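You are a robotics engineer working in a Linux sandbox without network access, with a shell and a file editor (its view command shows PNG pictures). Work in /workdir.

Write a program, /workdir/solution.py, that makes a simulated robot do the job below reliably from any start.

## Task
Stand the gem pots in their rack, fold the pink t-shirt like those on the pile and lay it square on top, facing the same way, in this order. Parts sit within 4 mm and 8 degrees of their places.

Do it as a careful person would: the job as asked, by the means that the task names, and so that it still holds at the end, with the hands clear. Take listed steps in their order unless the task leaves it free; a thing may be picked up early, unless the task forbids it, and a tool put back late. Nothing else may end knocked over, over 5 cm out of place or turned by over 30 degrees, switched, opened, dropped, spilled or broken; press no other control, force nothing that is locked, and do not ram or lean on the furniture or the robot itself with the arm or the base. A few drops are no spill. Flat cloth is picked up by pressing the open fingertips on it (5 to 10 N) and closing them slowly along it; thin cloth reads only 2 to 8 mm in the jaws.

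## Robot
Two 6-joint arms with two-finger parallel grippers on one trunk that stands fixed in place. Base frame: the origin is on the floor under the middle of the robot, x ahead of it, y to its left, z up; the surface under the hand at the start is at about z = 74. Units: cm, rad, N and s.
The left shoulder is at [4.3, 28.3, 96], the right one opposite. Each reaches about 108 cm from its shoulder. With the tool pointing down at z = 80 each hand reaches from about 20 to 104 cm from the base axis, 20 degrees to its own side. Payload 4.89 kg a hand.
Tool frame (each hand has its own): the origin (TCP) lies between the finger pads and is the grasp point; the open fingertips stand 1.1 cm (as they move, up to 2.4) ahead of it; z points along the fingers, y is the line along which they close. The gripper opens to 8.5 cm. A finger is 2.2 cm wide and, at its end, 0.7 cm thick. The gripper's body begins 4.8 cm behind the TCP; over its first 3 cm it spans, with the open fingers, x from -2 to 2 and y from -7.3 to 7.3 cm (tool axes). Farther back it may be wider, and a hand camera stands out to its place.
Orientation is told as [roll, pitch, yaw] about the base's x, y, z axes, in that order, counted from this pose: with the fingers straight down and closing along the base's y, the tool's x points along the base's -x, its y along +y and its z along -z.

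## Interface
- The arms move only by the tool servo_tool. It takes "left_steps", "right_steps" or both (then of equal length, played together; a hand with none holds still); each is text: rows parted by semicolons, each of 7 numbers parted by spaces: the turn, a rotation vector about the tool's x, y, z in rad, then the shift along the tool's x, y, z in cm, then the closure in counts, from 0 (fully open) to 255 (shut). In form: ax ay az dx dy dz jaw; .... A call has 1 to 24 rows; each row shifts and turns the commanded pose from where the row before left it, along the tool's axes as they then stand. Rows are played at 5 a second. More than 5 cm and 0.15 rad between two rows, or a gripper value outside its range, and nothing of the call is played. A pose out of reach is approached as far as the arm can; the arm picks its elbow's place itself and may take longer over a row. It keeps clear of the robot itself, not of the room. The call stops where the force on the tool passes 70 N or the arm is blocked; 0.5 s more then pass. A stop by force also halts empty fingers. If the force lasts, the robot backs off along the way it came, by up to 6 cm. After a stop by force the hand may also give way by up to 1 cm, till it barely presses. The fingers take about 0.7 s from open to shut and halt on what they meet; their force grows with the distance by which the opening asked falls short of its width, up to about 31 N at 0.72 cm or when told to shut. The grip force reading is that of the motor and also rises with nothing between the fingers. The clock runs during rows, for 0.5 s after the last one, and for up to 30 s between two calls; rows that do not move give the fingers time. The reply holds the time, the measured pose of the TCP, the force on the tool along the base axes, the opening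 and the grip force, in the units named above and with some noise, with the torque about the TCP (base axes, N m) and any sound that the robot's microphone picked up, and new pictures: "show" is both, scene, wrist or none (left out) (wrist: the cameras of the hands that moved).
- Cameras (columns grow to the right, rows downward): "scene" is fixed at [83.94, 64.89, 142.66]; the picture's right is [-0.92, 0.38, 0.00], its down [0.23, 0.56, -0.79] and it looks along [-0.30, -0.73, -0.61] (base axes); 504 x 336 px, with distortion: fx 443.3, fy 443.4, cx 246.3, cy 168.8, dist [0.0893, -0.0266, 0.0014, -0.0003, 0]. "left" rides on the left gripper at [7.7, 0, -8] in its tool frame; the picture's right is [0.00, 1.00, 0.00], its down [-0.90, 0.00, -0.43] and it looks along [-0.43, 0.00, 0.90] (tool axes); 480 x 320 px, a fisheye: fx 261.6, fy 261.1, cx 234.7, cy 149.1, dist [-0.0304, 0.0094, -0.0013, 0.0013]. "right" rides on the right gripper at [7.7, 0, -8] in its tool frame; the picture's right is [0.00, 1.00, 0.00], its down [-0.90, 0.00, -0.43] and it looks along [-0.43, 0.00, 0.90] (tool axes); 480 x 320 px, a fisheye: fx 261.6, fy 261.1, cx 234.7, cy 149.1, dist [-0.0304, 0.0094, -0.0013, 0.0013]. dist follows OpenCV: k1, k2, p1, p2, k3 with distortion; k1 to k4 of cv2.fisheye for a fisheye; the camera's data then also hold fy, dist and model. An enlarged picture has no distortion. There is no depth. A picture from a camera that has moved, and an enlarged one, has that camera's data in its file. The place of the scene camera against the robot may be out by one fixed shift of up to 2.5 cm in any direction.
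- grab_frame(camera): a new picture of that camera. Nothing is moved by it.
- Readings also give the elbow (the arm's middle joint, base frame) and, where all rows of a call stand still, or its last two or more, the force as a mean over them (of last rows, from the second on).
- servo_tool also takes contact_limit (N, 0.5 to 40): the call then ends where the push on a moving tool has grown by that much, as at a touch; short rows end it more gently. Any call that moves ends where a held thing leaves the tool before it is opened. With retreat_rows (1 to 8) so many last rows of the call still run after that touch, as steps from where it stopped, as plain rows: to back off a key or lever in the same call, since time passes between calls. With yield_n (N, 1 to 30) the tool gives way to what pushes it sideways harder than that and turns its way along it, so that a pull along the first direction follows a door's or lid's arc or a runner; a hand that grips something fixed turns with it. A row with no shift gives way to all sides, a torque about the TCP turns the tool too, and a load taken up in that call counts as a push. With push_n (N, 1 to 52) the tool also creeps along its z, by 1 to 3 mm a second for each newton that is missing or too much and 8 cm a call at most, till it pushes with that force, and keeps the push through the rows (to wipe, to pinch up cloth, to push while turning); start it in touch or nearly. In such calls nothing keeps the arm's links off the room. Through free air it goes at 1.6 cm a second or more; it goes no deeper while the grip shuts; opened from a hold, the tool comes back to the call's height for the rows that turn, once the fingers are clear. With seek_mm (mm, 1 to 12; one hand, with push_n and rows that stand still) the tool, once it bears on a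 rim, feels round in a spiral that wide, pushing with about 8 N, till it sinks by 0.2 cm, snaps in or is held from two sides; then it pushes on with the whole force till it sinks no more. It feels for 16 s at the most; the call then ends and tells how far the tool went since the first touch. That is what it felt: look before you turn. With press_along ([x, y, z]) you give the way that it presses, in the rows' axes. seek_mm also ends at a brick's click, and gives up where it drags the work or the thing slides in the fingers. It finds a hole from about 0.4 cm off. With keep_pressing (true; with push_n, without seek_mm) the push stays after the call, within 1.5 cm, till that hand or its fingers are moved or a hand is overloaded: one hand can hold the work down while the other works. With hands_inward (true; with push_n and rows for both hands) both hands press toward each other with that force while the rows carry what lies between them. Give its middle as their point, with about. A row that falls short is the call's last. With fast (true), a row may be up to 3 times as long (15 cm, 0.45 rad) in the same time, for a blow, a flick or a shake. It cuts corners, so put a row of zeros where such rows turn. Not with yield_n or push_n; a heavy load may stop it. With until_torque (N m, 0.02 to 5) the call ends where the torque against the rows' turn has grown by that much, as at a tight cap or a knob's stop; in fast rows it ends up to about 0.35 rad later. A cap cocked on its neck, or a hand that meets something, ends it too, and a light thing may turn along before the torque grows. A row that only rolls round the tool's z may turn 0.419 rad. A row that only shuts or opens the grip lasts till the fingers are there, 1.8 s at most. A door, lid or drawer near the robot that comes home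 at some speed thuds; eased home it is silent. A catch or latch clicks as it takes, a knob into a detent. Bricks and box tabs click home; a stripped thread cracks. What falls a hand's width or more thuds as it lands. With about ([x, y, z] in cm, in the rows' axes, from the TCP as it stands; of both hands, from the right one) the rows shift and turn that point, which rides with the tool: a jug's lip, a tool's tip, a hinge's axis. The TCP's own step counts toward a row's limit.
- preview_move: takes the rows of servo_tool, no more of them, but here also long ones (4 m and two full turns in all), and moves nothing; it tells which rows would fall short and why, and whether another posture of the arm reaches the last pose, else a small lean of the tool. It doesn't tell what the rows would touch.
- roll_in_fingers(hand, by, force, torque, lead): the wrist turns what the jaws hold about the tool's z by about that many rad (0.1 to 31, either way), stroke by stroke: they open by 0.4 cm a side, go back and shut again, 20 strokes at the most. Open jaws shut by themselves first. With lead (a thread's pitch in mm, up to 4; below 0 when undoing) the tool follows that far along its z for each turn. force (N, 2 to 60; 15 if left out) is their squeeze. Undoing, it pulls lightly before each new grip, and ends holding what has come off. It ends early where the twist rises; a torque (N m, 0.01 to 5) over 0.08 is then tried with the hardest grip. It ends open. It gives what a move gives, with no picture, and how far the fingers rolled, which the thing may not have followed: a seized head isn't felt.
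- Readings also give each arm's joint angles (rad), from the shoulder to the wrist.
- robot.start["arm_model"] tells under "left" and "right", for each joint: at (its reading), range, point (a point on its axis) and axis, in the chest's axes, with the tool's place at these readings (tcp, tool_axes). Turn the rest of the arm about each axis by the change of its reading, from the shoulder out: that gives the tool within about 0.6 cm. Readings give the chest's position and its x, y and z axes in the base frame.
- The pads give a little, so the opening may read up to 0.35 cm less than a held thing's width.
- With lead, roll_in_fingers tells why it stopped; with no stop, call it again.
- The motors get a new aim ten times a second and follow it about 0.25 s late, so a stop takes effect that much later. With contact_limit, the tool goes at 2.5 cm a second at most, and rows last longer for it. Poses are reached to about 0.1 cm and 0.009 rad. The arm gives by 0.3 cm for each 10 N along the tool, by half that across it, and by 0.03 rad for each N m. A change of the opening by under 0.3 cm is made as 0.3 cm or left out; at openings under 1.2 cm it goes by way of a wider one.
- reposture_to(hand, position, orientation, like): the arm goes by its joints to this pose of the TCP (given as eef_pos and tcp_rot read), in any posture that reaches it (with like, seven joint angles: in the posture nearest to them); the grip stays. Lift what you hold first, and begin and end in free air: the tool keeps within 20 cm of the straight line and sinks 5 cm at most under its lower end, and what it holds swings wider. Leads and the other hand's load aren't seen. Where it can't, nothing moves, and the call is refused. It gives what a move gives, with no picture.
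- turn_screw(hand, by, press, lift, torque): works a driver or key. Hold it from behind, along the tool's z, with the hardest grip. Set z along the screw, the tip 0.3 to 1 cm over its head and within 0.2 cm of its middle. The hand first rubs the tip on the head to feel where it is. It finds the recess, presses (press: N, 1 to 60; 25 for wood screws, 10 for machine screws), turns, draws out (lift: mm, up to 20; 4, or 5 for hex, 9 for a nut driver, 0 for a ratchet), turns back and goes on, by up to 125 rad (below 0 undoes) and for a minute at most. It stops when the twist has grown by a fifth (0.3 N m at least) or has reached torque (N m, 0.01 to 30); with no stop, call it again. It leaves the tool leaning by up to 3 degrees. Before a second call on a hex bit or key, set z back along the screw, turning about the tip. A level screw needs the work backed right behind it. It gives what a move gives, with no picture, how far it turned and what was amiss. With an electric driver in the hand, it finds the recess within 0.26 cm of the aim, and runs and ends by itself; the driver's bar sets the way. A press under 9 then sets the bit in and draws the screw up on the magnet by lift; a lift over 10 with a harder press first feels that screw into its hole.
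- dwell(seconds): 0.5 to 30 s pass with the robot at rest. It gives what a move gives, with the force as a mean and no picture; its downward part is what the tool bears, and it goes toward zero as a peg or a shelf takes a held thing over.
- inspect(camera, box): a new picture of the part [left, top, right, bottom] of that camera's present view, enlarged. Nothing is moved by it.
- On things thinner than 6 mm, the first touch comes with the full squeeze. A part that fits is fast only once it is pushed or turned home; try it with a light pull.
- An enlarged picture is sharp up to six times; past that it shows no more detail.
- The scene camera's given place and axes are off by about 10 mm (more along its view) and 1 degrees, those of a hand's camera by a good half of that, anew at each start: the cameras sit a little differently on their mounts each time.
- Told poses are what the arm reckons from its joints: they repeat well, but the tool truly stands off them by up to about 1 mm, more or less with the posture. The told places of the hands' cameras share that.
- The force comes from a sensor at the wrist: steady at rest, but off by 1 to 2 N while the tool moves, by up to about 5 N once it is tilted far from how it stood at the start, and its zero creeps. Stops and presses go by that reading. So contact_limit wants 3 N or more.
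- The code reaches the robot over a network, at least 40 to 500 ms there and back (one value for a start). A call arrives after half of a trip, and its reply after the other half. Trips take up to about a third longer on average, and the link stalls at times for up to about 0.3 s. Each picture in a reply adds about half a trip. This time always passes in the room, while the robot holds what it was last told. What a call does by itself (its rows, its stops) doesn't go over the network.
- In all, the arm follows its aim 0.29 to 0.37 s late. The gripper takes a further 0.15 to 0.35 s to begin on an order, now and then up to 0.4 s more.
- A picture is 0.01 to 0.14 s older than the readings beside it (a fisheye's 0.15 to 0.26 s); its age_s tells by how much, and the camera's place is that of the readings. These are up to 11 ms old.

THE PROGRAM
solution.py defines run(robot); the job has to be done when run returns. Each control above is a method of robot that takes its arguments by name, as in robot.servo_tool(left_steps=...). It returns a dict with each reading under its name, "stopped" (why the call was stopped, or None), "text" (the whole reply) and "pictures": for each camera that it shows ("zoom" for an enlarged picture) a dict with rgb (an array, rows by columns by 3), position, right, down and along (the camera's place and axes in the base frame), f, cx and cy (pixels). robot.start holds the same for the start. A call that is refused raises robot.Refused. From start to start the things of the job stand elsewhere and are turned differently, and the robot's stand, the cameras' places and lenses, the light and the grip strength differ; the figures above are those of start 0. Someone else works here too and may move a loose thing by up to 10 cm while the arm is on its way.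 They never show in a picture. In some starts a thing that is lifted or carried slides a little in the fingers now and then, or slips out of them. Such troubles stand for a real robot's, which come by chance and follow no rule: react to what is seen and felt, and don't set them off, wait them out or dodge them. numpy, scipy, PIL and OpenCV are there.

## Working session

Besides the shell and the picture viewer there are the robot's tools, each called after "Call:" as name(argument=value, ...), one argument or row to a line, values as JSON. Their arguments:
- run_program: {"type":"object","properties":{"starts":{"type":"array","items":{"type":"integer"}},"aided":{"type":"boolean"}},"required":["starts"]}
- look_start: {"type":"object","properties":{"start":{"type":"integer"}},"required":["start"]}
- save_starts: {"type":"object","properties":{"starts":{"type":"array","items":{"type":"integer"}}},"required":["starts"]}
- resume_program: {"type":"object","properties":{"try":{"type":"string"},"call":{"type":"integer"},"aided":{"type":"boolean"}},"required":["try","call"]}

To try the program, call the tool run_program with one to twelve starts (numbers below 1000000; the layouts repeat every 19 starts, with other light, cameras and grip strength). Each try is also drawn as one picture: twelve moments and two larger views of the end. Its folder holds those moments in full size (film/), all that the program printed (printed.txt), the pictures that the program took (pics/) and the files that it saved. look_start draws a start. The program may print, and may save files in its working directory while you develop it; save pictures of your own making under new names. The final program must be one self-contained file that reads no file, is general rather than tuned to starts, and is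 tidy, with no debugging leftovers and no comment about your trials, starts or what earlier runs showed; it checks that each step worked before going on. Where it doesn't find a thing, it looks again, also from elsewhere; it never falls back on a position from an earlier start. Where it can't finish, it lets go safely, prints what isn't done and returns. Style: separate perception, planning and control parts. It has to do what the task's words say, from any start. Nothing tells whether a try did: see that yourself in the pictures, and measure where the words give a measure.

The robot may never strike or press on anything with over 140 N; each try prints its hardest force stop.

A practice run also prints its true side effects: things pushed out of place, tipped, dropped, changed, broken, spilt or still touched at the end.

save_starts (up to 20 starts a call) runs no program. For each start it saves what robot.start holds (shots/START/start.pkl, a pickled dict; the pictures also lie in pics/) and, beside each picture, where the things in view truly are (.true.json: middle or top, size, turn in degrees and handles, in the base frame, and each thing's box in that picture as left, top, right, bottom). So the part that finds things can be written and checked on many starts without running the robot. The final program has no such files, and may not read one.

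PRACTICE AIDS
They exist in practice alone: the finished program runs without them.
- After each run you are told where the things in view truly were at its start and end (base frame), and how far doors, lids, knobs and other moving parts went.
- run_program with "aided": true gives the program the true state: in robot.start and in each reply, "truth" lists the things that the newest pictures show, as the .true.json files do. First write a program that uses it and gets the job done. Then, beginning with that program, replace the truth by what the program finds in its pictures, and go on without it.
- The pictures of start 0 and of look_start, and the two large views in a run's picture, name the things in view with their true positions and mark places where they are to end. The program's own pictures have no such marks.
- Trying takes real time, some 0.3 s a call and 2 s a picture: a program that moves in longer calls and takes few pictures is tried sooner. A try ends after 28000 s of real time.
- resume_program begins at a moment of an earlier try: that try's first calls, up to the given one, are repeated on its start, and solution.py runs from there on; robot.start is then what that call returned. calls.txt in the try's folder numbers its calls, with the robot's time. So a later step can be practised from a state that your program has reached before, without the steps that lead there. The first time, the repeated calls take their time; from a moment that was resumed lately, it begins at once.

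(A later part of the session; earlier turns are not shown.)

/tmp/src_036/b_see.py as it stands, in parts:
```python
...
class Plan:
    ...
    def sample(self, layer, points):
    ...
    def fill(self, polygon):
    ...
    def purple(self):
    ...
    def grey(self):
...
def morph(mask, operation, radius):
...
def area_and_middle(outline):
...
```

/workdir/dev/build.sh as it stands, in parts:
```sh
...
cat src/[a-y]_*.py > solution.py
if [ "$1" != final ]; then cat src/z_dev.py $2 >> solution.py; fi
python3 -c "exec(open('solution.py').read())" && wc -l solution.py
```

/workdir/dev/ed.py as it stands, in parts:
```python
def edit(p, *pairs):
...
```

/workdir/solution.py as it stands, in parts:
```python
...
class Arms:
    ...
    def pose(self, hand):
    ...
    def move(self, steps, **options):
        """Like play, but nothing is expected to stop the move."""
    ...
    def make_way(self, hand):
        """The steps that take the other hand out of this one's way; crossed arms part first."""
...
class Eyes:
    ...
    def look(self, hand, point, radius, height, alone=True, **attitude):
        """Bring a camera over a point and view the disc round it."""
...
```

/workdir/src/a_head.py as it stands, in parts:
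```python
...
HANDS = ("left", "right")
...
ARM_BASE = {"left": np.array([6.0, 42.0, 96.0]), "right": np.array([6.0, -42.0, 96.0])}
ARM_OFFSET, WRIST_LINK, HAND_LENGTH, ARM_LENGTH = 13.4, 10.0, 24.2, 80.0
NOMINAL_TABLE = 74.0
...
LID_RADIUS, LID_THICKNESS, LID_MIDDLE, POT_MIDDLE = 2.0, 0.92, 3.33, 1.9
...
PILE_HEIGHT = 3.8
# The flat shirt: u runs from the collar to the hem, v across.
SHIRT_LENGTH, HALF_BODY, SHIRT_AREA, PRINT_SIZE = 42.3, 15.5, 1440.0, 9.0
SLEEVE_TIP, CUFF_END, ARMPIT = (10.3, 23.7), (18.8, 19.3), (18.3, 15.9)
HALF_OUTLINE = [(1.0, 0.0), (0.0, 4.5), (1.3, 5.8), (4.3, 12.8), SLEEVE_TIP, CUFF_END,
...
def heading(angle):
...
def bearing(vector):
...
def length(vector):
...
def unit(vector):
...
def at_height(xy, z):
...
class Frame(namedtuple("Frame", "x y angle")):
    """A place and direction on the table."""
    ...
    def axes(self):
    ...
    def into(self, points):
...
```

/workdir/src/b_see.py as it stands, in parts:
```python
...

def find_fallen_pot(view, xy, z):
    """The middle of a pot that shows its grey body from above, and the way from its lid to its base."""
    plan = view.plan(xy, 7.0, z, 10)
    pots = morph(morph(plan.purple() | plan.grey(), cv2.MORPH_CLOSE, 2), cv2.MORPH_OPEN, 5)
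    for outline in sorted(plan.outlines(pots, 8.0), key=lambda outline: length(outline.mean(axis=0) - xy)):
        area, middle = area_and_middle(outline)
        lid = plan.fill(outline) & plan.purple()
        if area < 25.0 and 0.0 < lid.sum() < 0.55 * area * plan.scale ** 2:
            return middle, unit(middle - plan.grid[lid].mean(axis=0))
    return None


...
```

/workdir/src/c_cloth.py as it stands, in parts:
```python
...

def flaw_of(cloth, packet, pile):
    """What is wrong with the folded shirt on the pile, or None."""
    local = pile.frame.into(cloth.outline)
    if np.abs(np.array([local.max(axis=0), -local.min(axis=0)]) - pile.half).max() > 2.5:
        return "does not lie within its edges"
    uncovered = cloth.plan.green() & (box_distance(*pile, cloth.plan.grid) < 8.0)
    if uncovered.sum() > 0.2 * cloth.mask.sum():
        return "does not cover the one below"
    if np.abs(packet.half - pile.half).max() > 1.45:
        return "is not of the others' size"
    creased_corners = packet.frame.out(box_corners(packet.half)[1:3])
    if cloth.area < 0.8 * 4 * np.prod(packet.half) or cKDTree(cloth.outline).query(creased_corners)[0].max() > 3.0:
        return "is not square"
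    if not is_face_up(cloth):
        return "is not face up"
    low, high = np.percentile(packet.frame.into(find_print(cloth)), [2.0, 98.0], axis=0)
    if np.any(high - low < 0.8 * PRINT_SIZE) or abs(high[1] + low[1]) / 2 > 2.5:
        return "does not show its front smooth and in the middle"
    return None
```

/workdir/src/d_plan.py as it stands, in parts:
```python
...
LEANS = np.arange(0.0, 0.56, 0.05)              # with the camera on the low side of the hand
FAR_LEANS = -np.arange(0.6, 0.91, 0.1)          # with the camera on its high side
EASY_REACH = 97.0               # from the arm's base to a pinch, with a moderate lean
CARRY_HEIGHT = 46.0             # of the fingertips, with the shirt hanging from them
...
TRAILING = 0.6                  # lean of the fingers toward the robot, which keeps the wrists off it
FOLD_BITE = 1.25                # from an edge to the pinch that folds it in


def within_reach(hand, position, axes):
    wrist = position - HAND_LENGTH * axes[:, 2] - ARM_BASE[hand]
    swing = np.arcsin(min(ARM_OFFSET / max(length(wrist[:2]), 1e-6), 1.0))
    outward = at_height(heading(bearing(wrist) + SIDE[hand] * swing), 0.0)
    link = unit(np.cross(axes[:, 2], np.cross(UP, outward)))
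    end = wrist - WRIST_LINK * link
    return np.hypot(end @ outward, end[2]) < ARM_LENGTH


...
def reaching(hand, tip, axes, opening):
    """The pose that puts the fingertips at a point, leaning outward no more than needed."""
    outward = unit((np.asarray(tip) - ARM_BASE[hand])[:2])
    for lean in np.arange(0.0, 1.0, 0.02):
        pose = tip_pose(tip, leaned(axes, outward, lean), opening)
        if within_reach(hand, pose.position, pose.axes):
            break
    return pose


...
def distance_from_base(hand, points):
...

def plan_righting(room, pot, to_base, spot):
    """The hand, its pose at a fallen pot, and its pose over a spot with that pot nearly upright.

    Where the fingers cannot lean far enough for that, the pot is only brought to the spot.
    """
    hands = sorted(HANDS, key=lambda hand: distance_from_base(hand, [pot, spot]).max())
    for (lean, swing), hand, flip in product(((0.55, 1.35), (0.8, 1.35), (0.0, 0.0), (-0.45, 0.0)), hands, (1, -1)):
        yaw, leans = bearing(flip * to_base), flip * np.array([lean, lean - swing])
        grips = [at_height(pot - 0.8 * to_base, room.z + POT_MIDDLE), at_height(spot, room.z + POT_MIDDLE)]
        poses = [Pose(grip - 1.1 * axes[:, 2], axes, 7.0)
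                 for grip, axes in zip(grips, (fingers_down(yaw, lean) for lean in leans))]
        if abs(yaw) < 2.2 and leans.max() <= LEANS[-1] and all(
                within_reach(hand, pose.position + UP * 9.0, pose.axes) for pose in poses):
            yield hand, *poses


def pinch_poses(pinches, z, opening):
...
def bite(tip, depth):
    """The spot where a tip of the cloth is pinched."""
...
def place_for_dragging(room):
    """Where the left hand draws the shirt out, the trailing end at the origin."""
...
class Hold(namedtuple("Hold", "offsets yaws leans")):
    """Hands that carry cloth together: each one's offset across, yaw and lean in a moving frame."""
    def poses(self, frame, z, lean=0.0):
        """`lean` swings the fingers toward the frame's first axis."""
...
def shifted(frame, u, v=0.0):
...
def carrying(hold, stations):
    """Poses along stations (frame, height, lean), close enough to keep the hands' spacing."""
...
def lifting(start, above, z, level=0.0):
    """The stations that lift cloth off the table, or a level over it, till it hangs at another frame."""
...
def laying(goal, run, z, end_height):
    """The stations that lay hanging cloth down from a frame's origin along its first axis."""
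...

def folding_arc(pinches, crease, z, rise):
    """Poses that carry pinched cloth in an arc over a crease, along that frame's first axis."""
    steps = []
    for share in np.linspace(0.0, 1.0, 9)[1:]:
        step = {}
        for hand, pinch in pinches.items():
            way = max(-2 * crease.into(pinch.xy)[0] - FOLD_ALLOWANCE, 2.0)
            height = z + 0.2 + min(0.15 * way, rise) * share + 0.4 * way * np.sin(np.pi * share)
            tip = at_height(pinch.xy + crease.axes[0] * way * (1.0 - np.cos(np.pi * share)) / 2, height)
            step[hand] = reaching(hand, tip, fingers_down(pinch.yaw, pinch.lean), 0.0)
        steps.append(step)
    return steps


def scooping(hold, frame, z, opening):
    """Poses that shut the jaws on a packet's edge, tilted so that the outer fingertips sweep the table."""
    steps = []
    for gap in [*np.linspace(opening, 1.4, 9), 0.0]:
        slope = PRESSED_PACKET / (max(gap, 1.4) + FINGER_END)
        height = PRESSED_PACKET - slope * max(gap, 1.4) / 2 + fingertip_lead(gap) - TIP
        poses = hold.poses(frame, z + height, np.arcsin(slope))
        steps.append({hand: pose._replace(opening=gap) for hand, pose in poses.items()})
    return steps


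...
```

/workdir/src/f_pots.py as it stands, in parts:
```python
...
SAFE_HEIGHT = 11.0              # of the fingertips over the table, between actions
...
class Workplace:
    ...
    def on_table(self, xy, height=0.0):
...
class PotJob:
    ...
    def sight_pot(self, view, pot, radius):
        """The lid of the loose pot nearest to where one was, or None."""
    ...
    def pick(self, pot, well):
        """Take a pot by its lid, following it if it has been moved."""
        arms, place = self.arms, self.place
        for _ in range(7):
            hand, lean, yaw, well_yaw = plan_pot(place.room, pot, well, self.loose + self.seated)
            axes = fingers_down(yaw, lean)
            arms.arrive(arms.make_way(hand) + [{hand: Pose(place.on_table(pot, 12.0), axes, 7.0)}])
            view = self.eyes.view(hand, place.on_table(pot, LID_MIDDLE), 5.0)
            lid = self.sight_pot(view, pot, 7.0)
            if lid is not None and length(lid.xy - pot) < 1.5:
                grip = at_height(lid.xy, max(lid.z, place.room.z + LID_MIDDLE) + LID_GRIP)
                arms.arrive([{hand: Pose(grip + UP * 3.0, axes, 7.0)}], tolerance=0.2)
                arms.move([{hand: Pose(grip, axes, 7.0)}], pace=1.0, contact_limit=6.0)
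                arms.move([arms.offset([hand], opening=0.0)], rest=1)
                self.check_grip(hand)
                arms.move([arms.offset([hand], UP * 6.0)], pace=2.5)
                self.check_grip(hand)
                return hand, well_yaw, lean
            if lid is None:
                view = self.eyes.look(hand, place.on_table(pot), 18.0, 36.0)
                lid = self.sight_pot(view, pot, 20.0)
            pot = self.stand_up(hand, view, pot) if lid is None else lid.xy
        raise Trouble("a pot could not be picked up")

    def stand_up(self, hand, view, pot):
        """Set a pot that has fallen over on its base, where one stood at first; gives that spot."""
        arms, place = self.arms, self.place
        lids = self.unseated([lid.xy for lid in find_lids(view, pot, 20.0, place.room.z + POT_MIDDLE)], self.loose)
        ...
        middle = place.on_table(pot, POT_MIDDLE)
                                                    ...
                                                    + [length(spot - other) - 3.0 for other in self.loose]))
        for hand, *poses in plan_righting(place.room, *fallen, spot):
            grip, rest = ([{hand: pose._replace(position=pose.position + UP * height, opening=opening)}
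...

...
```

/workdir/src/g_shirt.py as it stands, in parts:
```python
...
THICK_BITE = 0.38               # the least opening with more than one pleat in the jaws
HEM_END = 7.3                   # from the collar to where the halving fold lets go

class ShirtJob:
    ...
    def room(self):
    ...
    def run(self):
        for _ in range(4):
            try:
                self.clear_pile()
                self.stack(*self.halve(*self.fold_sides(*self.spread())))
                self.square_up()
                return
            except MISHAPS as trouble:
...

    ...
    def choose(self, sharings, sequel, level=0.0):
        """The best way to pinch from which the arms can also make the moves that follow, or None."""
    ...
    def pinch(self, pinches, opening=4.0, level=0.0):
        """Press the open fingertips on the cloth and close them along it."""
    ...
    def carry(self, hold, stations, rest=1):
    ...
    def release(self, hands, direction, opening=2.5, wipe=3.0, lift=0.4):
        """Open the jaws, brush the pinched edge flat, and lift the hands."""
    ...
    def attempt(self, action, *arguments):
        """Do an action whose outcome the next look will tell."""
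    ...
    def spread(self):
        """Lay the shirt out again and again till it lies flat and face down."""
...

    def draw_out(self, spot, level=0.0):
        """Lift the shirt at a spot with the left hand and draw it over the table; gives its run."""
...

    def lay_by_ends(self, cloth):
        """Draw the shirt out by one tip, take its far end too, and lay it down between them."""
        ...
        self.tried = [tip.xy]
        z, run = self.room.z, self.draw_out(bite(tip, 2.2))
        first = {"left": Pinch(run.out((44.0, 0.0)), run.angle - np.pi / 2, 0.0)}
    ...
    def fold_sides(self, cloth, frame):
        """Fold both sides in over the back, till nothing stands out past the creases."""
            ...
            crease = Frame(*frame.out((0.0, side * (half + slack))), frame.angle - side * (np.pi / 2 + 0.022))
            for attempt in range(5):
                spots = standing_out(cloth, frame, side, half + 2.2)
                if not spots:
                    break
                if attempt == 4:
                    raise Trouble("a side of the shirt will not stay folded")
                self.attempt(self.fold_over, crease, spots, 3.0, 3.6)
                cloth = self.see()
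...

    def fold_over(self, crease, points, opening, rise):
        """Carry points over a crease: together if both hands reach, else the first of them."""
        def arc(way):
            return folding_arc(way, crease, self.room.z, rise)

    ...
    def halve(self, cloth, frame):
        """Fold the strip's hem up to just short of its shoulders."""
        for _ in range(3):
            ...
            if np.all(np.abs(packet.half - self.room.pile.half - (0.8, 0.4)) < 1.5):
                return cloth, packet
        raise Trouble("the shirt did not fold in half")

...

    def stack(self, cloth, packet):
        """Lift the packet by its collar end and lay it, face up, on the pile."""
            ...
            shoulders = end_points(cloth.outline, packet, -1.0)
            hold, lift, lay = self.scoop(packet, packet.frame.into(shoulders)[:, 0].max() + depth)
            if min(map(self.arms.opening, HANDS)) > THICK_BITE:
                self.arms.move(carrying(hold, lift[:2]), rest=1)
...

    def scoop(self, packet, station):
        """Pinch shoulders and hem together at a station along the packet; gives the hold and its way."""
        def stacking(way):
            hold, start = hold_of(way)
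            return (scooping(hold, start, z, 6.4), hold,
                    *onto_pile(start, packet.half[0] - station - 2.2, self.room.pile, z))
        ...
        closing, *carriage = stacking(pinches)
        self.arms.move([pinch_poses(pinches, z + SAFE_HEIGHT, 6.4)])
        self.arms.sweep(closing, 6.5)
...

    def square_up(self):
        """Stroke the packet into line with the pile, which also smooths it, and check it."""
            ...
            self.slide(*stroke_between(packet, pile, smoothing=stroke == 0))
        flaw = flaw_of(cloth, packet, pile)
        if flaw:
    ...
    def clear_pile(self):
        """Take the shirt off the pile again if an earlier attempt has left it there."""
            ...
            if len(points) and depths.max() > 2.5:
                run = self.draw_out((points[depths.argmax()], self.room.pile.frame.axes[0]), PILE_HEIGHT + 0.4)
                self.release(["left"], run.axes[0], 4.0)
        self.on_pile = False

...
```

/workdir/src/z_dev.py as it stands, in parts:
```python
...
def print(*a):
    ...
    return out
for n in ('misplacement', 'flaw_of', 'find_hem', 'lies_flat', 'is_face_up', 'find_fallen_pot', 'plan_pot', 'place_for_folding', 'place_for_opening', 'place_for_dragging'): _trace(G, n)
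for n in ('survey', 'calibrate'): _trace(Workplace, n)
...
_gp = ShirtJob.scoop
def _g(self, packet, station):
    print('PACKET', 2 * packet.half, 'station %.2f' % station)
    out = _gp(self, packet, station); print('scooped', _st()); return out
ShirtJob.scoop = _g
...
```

View /workdir/view/t.png

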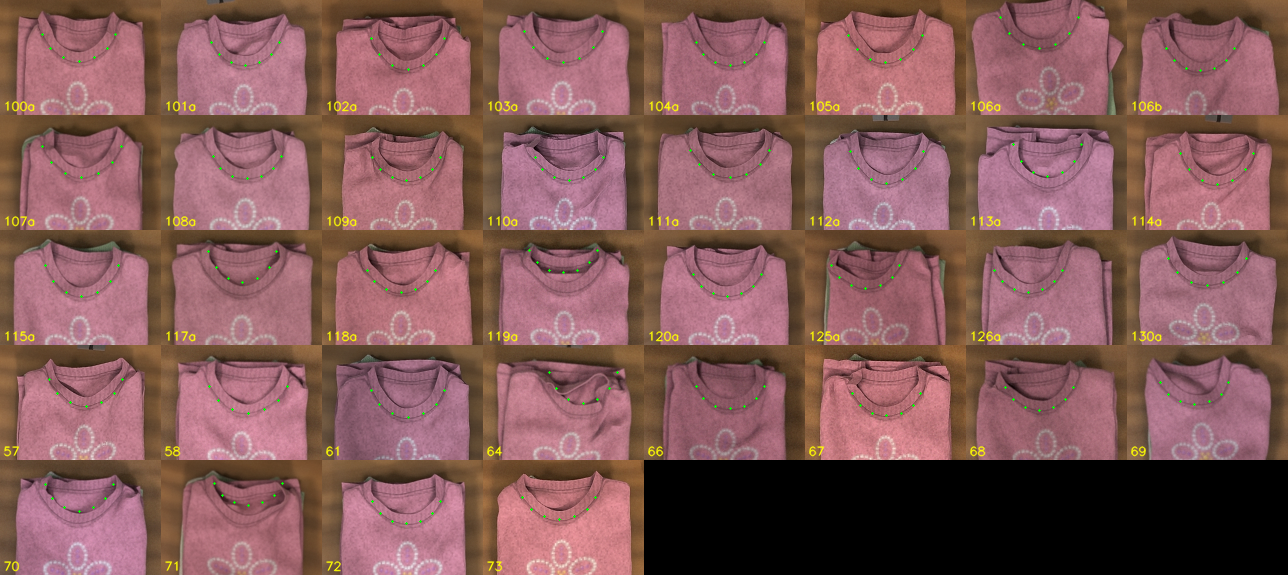

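```bash
cd /workdir; cat dev/ed.py; python3 - <<'E'
exec(open('dev/ed.py').read())
edit('a_head.py',
("SHIRT_LENGTH, HALF_BODY, SHIRT_AREA, PRINT_SIZE = 42.3, 15.5, 1440.0, 9.0\n",
 "SHIRT_LENGTH, HALF_BODY, SHIRT_AREA = 42.3, 15.5, 1440.0\n"
 "PRINT_SIZE, PRINT_TO_SEAM, PRINT_TO_TOP, COLLAR_RADIUS = 9.0, 7.7, 15.0, 5.5\n"))
edit('b_see.py',
('''def find_fallen_pot(view, xy, z):
    """The middle of a pot that shows its grey body from above, and the way from its lid to its base."""
    plan = view.plan(xy, 7.0, z, 10)
    pots = morph(morph(plan.purple() | plan.grey(), cv2.MORPH_CLOSE, 2), cv2.MORPH_OPEN, 5)
    for outline in sorted(plan.outlines(pots, 8.0), key=lambda outline: length(outline.mean(axis=0) - xy)):
        area, middle = area_and_middle(outline)
        lid = plan.fill(outline) & plan.purple()
        if area < 25.0 and 0.0 < lid.sum() < 0.55 * area * plan.scale ** 2:
            return middle, unit(middle - plan.grid[lid].mean(axis=0))
    return None
''','''Fallen = namedtuple("Fallen", "grip to_base lying")


def find_fallen_pot(view, xy, z):
    """A pot that is not upright: where to grip it, the way from its lid to its base, and whether it lies."""
    def nearest(mask, least_area):
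        outlines = plan.outlines(mask, least_area)
        return [outline for outline in outlines if length(outline.mean(axis=0) - xy) < 3.5][:1]

    plan = view.plan(xy, 7.0, z, 10)
    for outline in nearest(morph(morph(plan.purple() | plan.grey(), cv2.MORPH_CLOSE, 2), cv2.MORPH_OPEN, 5), 8.0):
        area, middle = area_and_middle(outline)
        lid = plan.fill(outline) & plan.purple()
        if area < 25.0 and 0.0 < lid.sum() < 0.55 * area * plan.scale ** 2:
            to_base = unit(middle - plan.grid[lid].mean(axis=0))
            return Fallen(middle - 0.8 * to_base, to_base, True)
    # A pot that is propped on something leans along the narrow way of its lid.
    for outline in nearest(morph(plan.purple(), cv2.MORPH_CLOSE, 2), 2.0):
        return Fallen(area_and_middle(outline)[1], np.linalg.eigh(np.cov(outline.T))[1][:, 0], False)
    return None
'''))
edit('c_cloth.py',
('''def flaw_of(cloth, packet, pile):
    """What is wrong with the folded shirt on the pile, or None."""
''','''def collar_offset(cloth, packet, print_station):
    """How far the dark seam of the collar lies off the packet's middle line."""
    plan = cloth.plan
    dark = np.clip(cv2.GaussianBlur(plan.light, (0, 0), 0.6 * plan.scale) - plan.light, -0.05, 0.08)
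    dark *= morph(cloth.mask, cv2.MORPH_ERODE, 0.4 * plan.scale)
    seam = COLLAR_RADIUS * ((1.0, 0.0) - heading(np.linspace(-1.2, 1.2, 25)).T)
    spots = np.array(list(product(print_station + PRINT_TO_SEAM + np.arange(-0.7, 0.8, 0.2), np.arange(-5, 5, 0.2))))
    return spots[sum(plan.sample(dark, packet.frame.out(spots + point)) for point in seam).argmax(), 1]


def flaw_of(cloth, packet, pile, leeway):
    """What is wrong with the folded shirt on the pile, or None; `leeway` eases the finer points."""
'''),
('''    if np.any(high - low < 0.8 * PRINT_SIZE) or abs(high[1] + low[1]) / 2 > 2.5:
        return "does not show its front smooth and in the middle"
''','''    station, offset = (low + high) / 2
    if np.any(high - low < 0.8 * PRINT_SIZE) or abs(offset) > 2.5:
        return "does not show its front smooth and in the middle"
    if abs(collar_offset(cloth, packet, station)) > 1.9 + leeway:
        return "does not have its collar in the middle"
    if packet.frame.into(cloth.outline)[:, 0].max() - station > PRINT_TO_TOP + 1.2 + leeway:
        return "has its hem sticking out"
'''))
edit('d_plan.py',
("FAR_LEANS = -np.arange(0.6, 0.91, 0.1)          # with the camera on its high side\n",
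 "FAR_LEANS = -np.arange(0.6, 0.81, 0.1)          # with the camera on its high side\n"
 "LOWEST_FOREARM = NOMINAL_TABLE + 11.5           # its axis, for it to clear the pots and the pile\n"),
('''def within_reach(hand, position, axes):
''','''def forearm_end(hand, position, axes):
    """Where the forearm ends for a pose: how far out from the arm's base, and how far above it."""
'''),
('''    return np.hypot(end @ outward, end[2]) < ARM_LENGTH
''','''    return end @ outward, end[2]


def within_reach(hand, position, axes):
    return np.hypot(*forearm_end(hand, position, axes)) < ARM_LENGTH
'''),
('''        if within_reach(hand, pose.position, pose.axes):
            break
    return pose
''','''        out, up = forearm_end(hand, pose.position, pose.axes)
        if np.hypot(out, up) < ARM_LENGTH or ARM_BASE[hand][2] + up < LOWEST_FOREARM:
            break
    return pose
'''),
('''def plan_righting(room, pot, to_base, spot):
    """The hand, its pose at a fallen pot, and its pose over a spot with that pot nearly upright.

    Where the fingers cannot lean far enough for that, the pot is only brought to the spot.
    """
    hands = sorted(HANDS, key=lambda hand: distance_from_base(hand, [pot, spot]).max())
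    for (lean, swing), hand, flip in product(((0.55, 1.35), (0.8, 1.35), (0.0, 0.0), (-0.45, 0.0)), hands, (1, -1)):
        yaw, leans = bearing(flip * to_base), flip * np.array([lean, lean - swing])
        grips = [at_height(pot - 0.8 * to_base, room.z + POT_MIDDLE), at_height(spot, room.z + POT_MIDDLE)]
''','''def plan_righting(room, pot, spot):
    """The hand, its pose at a fallen pot, and its pose over a spot with that pot nearly upright.

    A pot that is only propped, or that the fingers cannot lean far enough for, is just brought to the spot.
    """
    hands = sorted(HANDS, key=lambda hand: distance_from_base(hand, [pot.grip, spot]).max())
    swings = [(0.55, 1.35), (0.8, 1.35)] * pot.lying + [(0.0, 0.0), (-0.45, 0.0), (0.45, 0.0)]
    for (lean, swing), hand, flip in product(swings, hands, (1, -1)):
        yaw, leans = bearing(flip * pot.to_base), flip * np.array([lean, lean - swing])
        grips = at_height([pot.grip, spot], room.z + POT_MIDDLE)
'''),
('''def folding_arc(pinches, crease, z, rise):
    """Poses that carry pinched cloth in an arc over a crease, along that frame's first axis."""
''','''def folding_arc(pinches, crease, z, rise, bunching):
    """Poses that carry pinched cloth in an arc over a crease, along that frame's first axis.

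    Jaws that close askew to that axis bunch up a share of the cloth, so their way is shorter.
    """
'''),
('''            height = z + 0.2 + min(0.15 * way''','''            way *= 1.0 - bunching * (abs(heading(pinch.yaw) @ crease.axes[0]) > 0.35)
            height = z + 0.2 + min(0.15 * way'''),
('''def scooping(hold, frame, z, opening):
    """Poses that shut the jaws on a packet's edge, tilted so that the outer fingertips sweep the table."""
    steps = []
''','''def scooping(hold, frame, z, inward):
    """Poses that shut the jaws on a packet's edge, tilted so that the outer fingertips sweep the table.

    The inner fingertips start `inward` of the frame, and draw the hem along as they close.
    """
    steps, opening = [], SCOOP_SWEEP + inward
'''),
('''        poses = hold.poses(frame, z + height, np.arcsin(slope))
''','''        poses = hold.poses(shifted(frame, gap * (inward / opening - 0.5)), z + height, np.arcsin(slope))
'''),
("FOLD_BITE = 1.25 ","SCOOP_SWEEP = 3.2               # how far the outer fingertips sweep toward the packet\nFOLD_BITE = 1.25 "),
)
edit('f_pots.py',
('''            if lid is None:
                view = self.eyes.look(hand, place.on_table(pot), 18.0, 36.0)
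                lid = self.sight_pot(view, pot, 20.0)
            pot = self.stand_up(hand, view, pot) if lid is None else lid.xy
''','''            if lid is None:
                view = self.eyes.look(hand, place.on_table(pot), 18.0, 36.0)
                lid = self.sight_pot(view, pot, 20.0)
            moved = lid is not None and length(lid.xy - pot) >= 1.5
            pot = lid.xy if moved else self.stand_up(hand, view, pot)
'''),
('"""Set a pot that has fallen over on its base, where one stood at first; gives that spot."""',
 '"""Set a pot that lies or leans on its base, where one stood at first; gives that spot."""'),
("plan_righting(place.room, *fallen, spot)","plan_righting(place.room, fallen, spot)"))
edit('g_shirt.py',
("HEM_END = 7.3 ","HEM_END = 7.8 "),
('''        for _ in range(4):
            try:
                self.clear_pile()
                self.stack(*self.halve(*self.fold_sides(*self.spread())))
                self.square_up()
''','''        for attempt in range(5):
            try:
                self.clear_pile()
                self.stack(*self.halve(*self.fold_sides(*self.spread())))
                self.square_up(leeway=0.2 * attempt)
'''),
(('''    def draw_out(self, spot, level=0.0):''','''    def lay_by_ends(self, cloth):'''),
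'''    def draw_out(self, hand, spot, distance, level=0.0):
        """Lift the shirt at a spot with one hand and draw it over the table; gives its run."""
        z, run = self.room.z, place_for_dragging(self.room)
        hold = Hold({hand: 0.0}, {hand: -np.pi / 2}, {hand: 0.0})

        def dragging(pinches):
            start = Frame(*pinches[hand].xy, pinches[hand].yaw + np.pi / 2)
            return lifting(start, run, z, level), laying(run, distance, z, 47.0 - distance)

        self.arms.move(self.arms.make_way(hand))
        pinches = self.choose([{hand: spot}], lambda way: carrying(hold, sum(dragging(way), [])), level)
        self.pinch(pinches, level=level)
        self.middle = run.out((distance / 2, 0.0))
        for stations in dragging(pinches):
            self.carry(hold, stations, rest=5)
        return run

'''),
("self.draw_out(bite(tip, 2.2))",'self.draw_out("left", bite(tip, 2.2), 44.0)'),
("self.attempt(self.fold_over, crease, spots, 3.0, 3.6)","self.attempt(self.fold_over, crease, spots, 3.0, 3.6, 0.13)"),
("def fold_over(self, crease, points, opening, rise):","def fold_over(self, crease, points, opening, rise, bunching=0.0):"),
("folding_arc(way, crease, self.room.z, rise)","folding_arc(way, crease, self.room.z, rise, bunching)"),
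('''"""Fold the strip's hem up to just short of its shoulders."""''','''"""Fold the strip's hem up to just short of its shoulders; gives also how far it lags behind its aim."""'''),
("                return cloth, packet\n","                return cloth, packet, 1.6 * (2 * packet.half[0] - strip.half[0] - 0.85)\n"),
("def stack(self, cloth, packet):","def stack(self, cloth, packet, lag):"),
("            hold, lift, lay = self.scoop(packet, packet.frame.into(shoulders)[:, 0].max() + depth)\n",
 "            station = packet.frame.into(shoulders)[:, 0].max() + depth\n"
 "            hold, lift, lay = self.scoop(packet, station, np.clip(3.1 + lag, 2.2, 5.2))\n"),
("def scoop(self, packet, station):","def scoop(self, packet, station, inward):"),
("scooping(hold, start, z, 6.4)","scooping(hold, start, z, inward)"),
("pinch_poses(pinches, z + SAFE_HEIGHT, 6.4)","pinch_poses(pinches, z + SAFE_HEIGHT, SCOOP_SWEEP + inward)"),
("def square_up(self):","def square_up(self, leeway):"),
("flaw_of(cloth, packet, pile)","flaw_of(cloth, packet, pile, leeway)"),
('''                run = self.draw_out((points[depths.argmax()], self.room.pile.frame.axes[0]), PILE_HEIGHT + 0.4)
                self.release(["left"], run.axes[0], 4.0)
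''','''                spot = (points[depths.argmax()], self.room.pile.frame.axes[0])
                self.release(["right"], self.draw_out("right", spot, 38.0, PILE_HEIGHT + 0.4).axes[0], 4.0)
'''))
edit('z_dev.py',
('''def _g(self, packet, station):
    print('PACKET', 2 * packet.half, 'station %.2f' % station)
    out = _gp(self, packet, station)''','''def _g(self, packet, station, inward):
    print('PACKET', 2 * packet.half, 'station %.2f inward %.2f' % (station, inward))
    out = _gp(self, packet, station, inward)'''),
("('misplacement', 'flaw_of',","('misplacement', 'collar_offset', 'flaw_of',"))
E
dev/build.sh final; grep -n "def draw_out" -A22 solution.py | tail -8; grep -h "place_for_dragging" runs/040*/log.txt | cut -c14-80 | sort -u | head -14
```

```text
def edit(p, *pairs):
    p='/workdir/src/'+p
    s=open(p).read()
    for a,b in pairs:
        if isinstance(a,tuple):
            i=s.index(a[0]); j=s.index(a[1],i) if a[1] else len(s); s=s[:i]+b+s[j:]
        else:
            assert s.count(a)==1,(p,a,s.count(a)); s=s.replace(a,b)
    open(p,'w').write(s)
1847 solution.py
1635-        return run
1636-
1637-    def lay_by_ends(self, cloth):
1638-        """Draw the shirt out by one tip, take its far end too, and lay it down between them."""
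1639-        tip = first_tip(find_tips(cloth), cloth.middle, self.tried, place_for_dragging(self.room).origin)
1640-        self.tried = [tip.xy]
1641-        z, run = self.room.z, self.draw_out("left", bite(tip, 2.2), 44.0)
1642-        first = {"left": Pinch(run.out((44.0, 0.0)), run.angle - np.pi / 2, 0.0)}
 < place_for_dragging () = (43.25 -3.38 1.57) 
 < place_for_dragging () = (44.75 -1.59 1.57) 
 < place_for_dragging () = (44.75 -7.83 1.57) 
 < place_for_dragging () = (46.75 -8.77 1.57) 
 < place_for_dragging () = (48.25 -13.15 1.57) 
 < place_for_dragging () = (48.25 -23.60 1.57) 
 < place_for_dragging () = (48.75 -13.66 1.57) 
 < place_for_dragging () = (53.25 2.31 1.57) 
 < place_for_dragging () = (53.75 -18.01 1.57) 
 < place_for_dragging () = (53.75 4.55 1.57) 
 < place_for_dragging () = (57.75 -12.78 1.57) 
 < place_for_dragging () = (58.25 -12.63 1.57) 
< place_for_dragging () = (43.25 -3.38 1.57) 
< place_for_dragging () = (44.75 -1.59 1.57) 
```

```bash
cd /workdir; ls; ls src dev; wc -l src/* solution.py
```

```text
dev
pics
runs
shots
solution.py
src
start0
view
dev:
base.py
build.sh
cl.py
ed.py
ends.py
final_043.py
final_044.py
flats.py
halves.pkl
halves.py
judge.py
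last.sh
layouts.py
lays.py
lb.py
lg.sh
mont.py
orth.py
pile_pics.py
places.py
pots.py
rel.sh
seq.py
show.sh
stages.py
state.py
sum.sh
tops.py
vis.py

src:
a_head.py
b_see.py
c_cloth.py
d_plan.py
e_control.py
f_pots.py
g_shirt.py
z_dev.py
   129 src/a_head.py
   309 src/b_see.py
   152 src/c_cloth.py
   388 src/d_plan.py
   205 src/e_control.py
   264 src/f_pots.py
   400 src/g_shirt.py
   171 src/z_dev.py
  1847 solution.py
  3865 total
```

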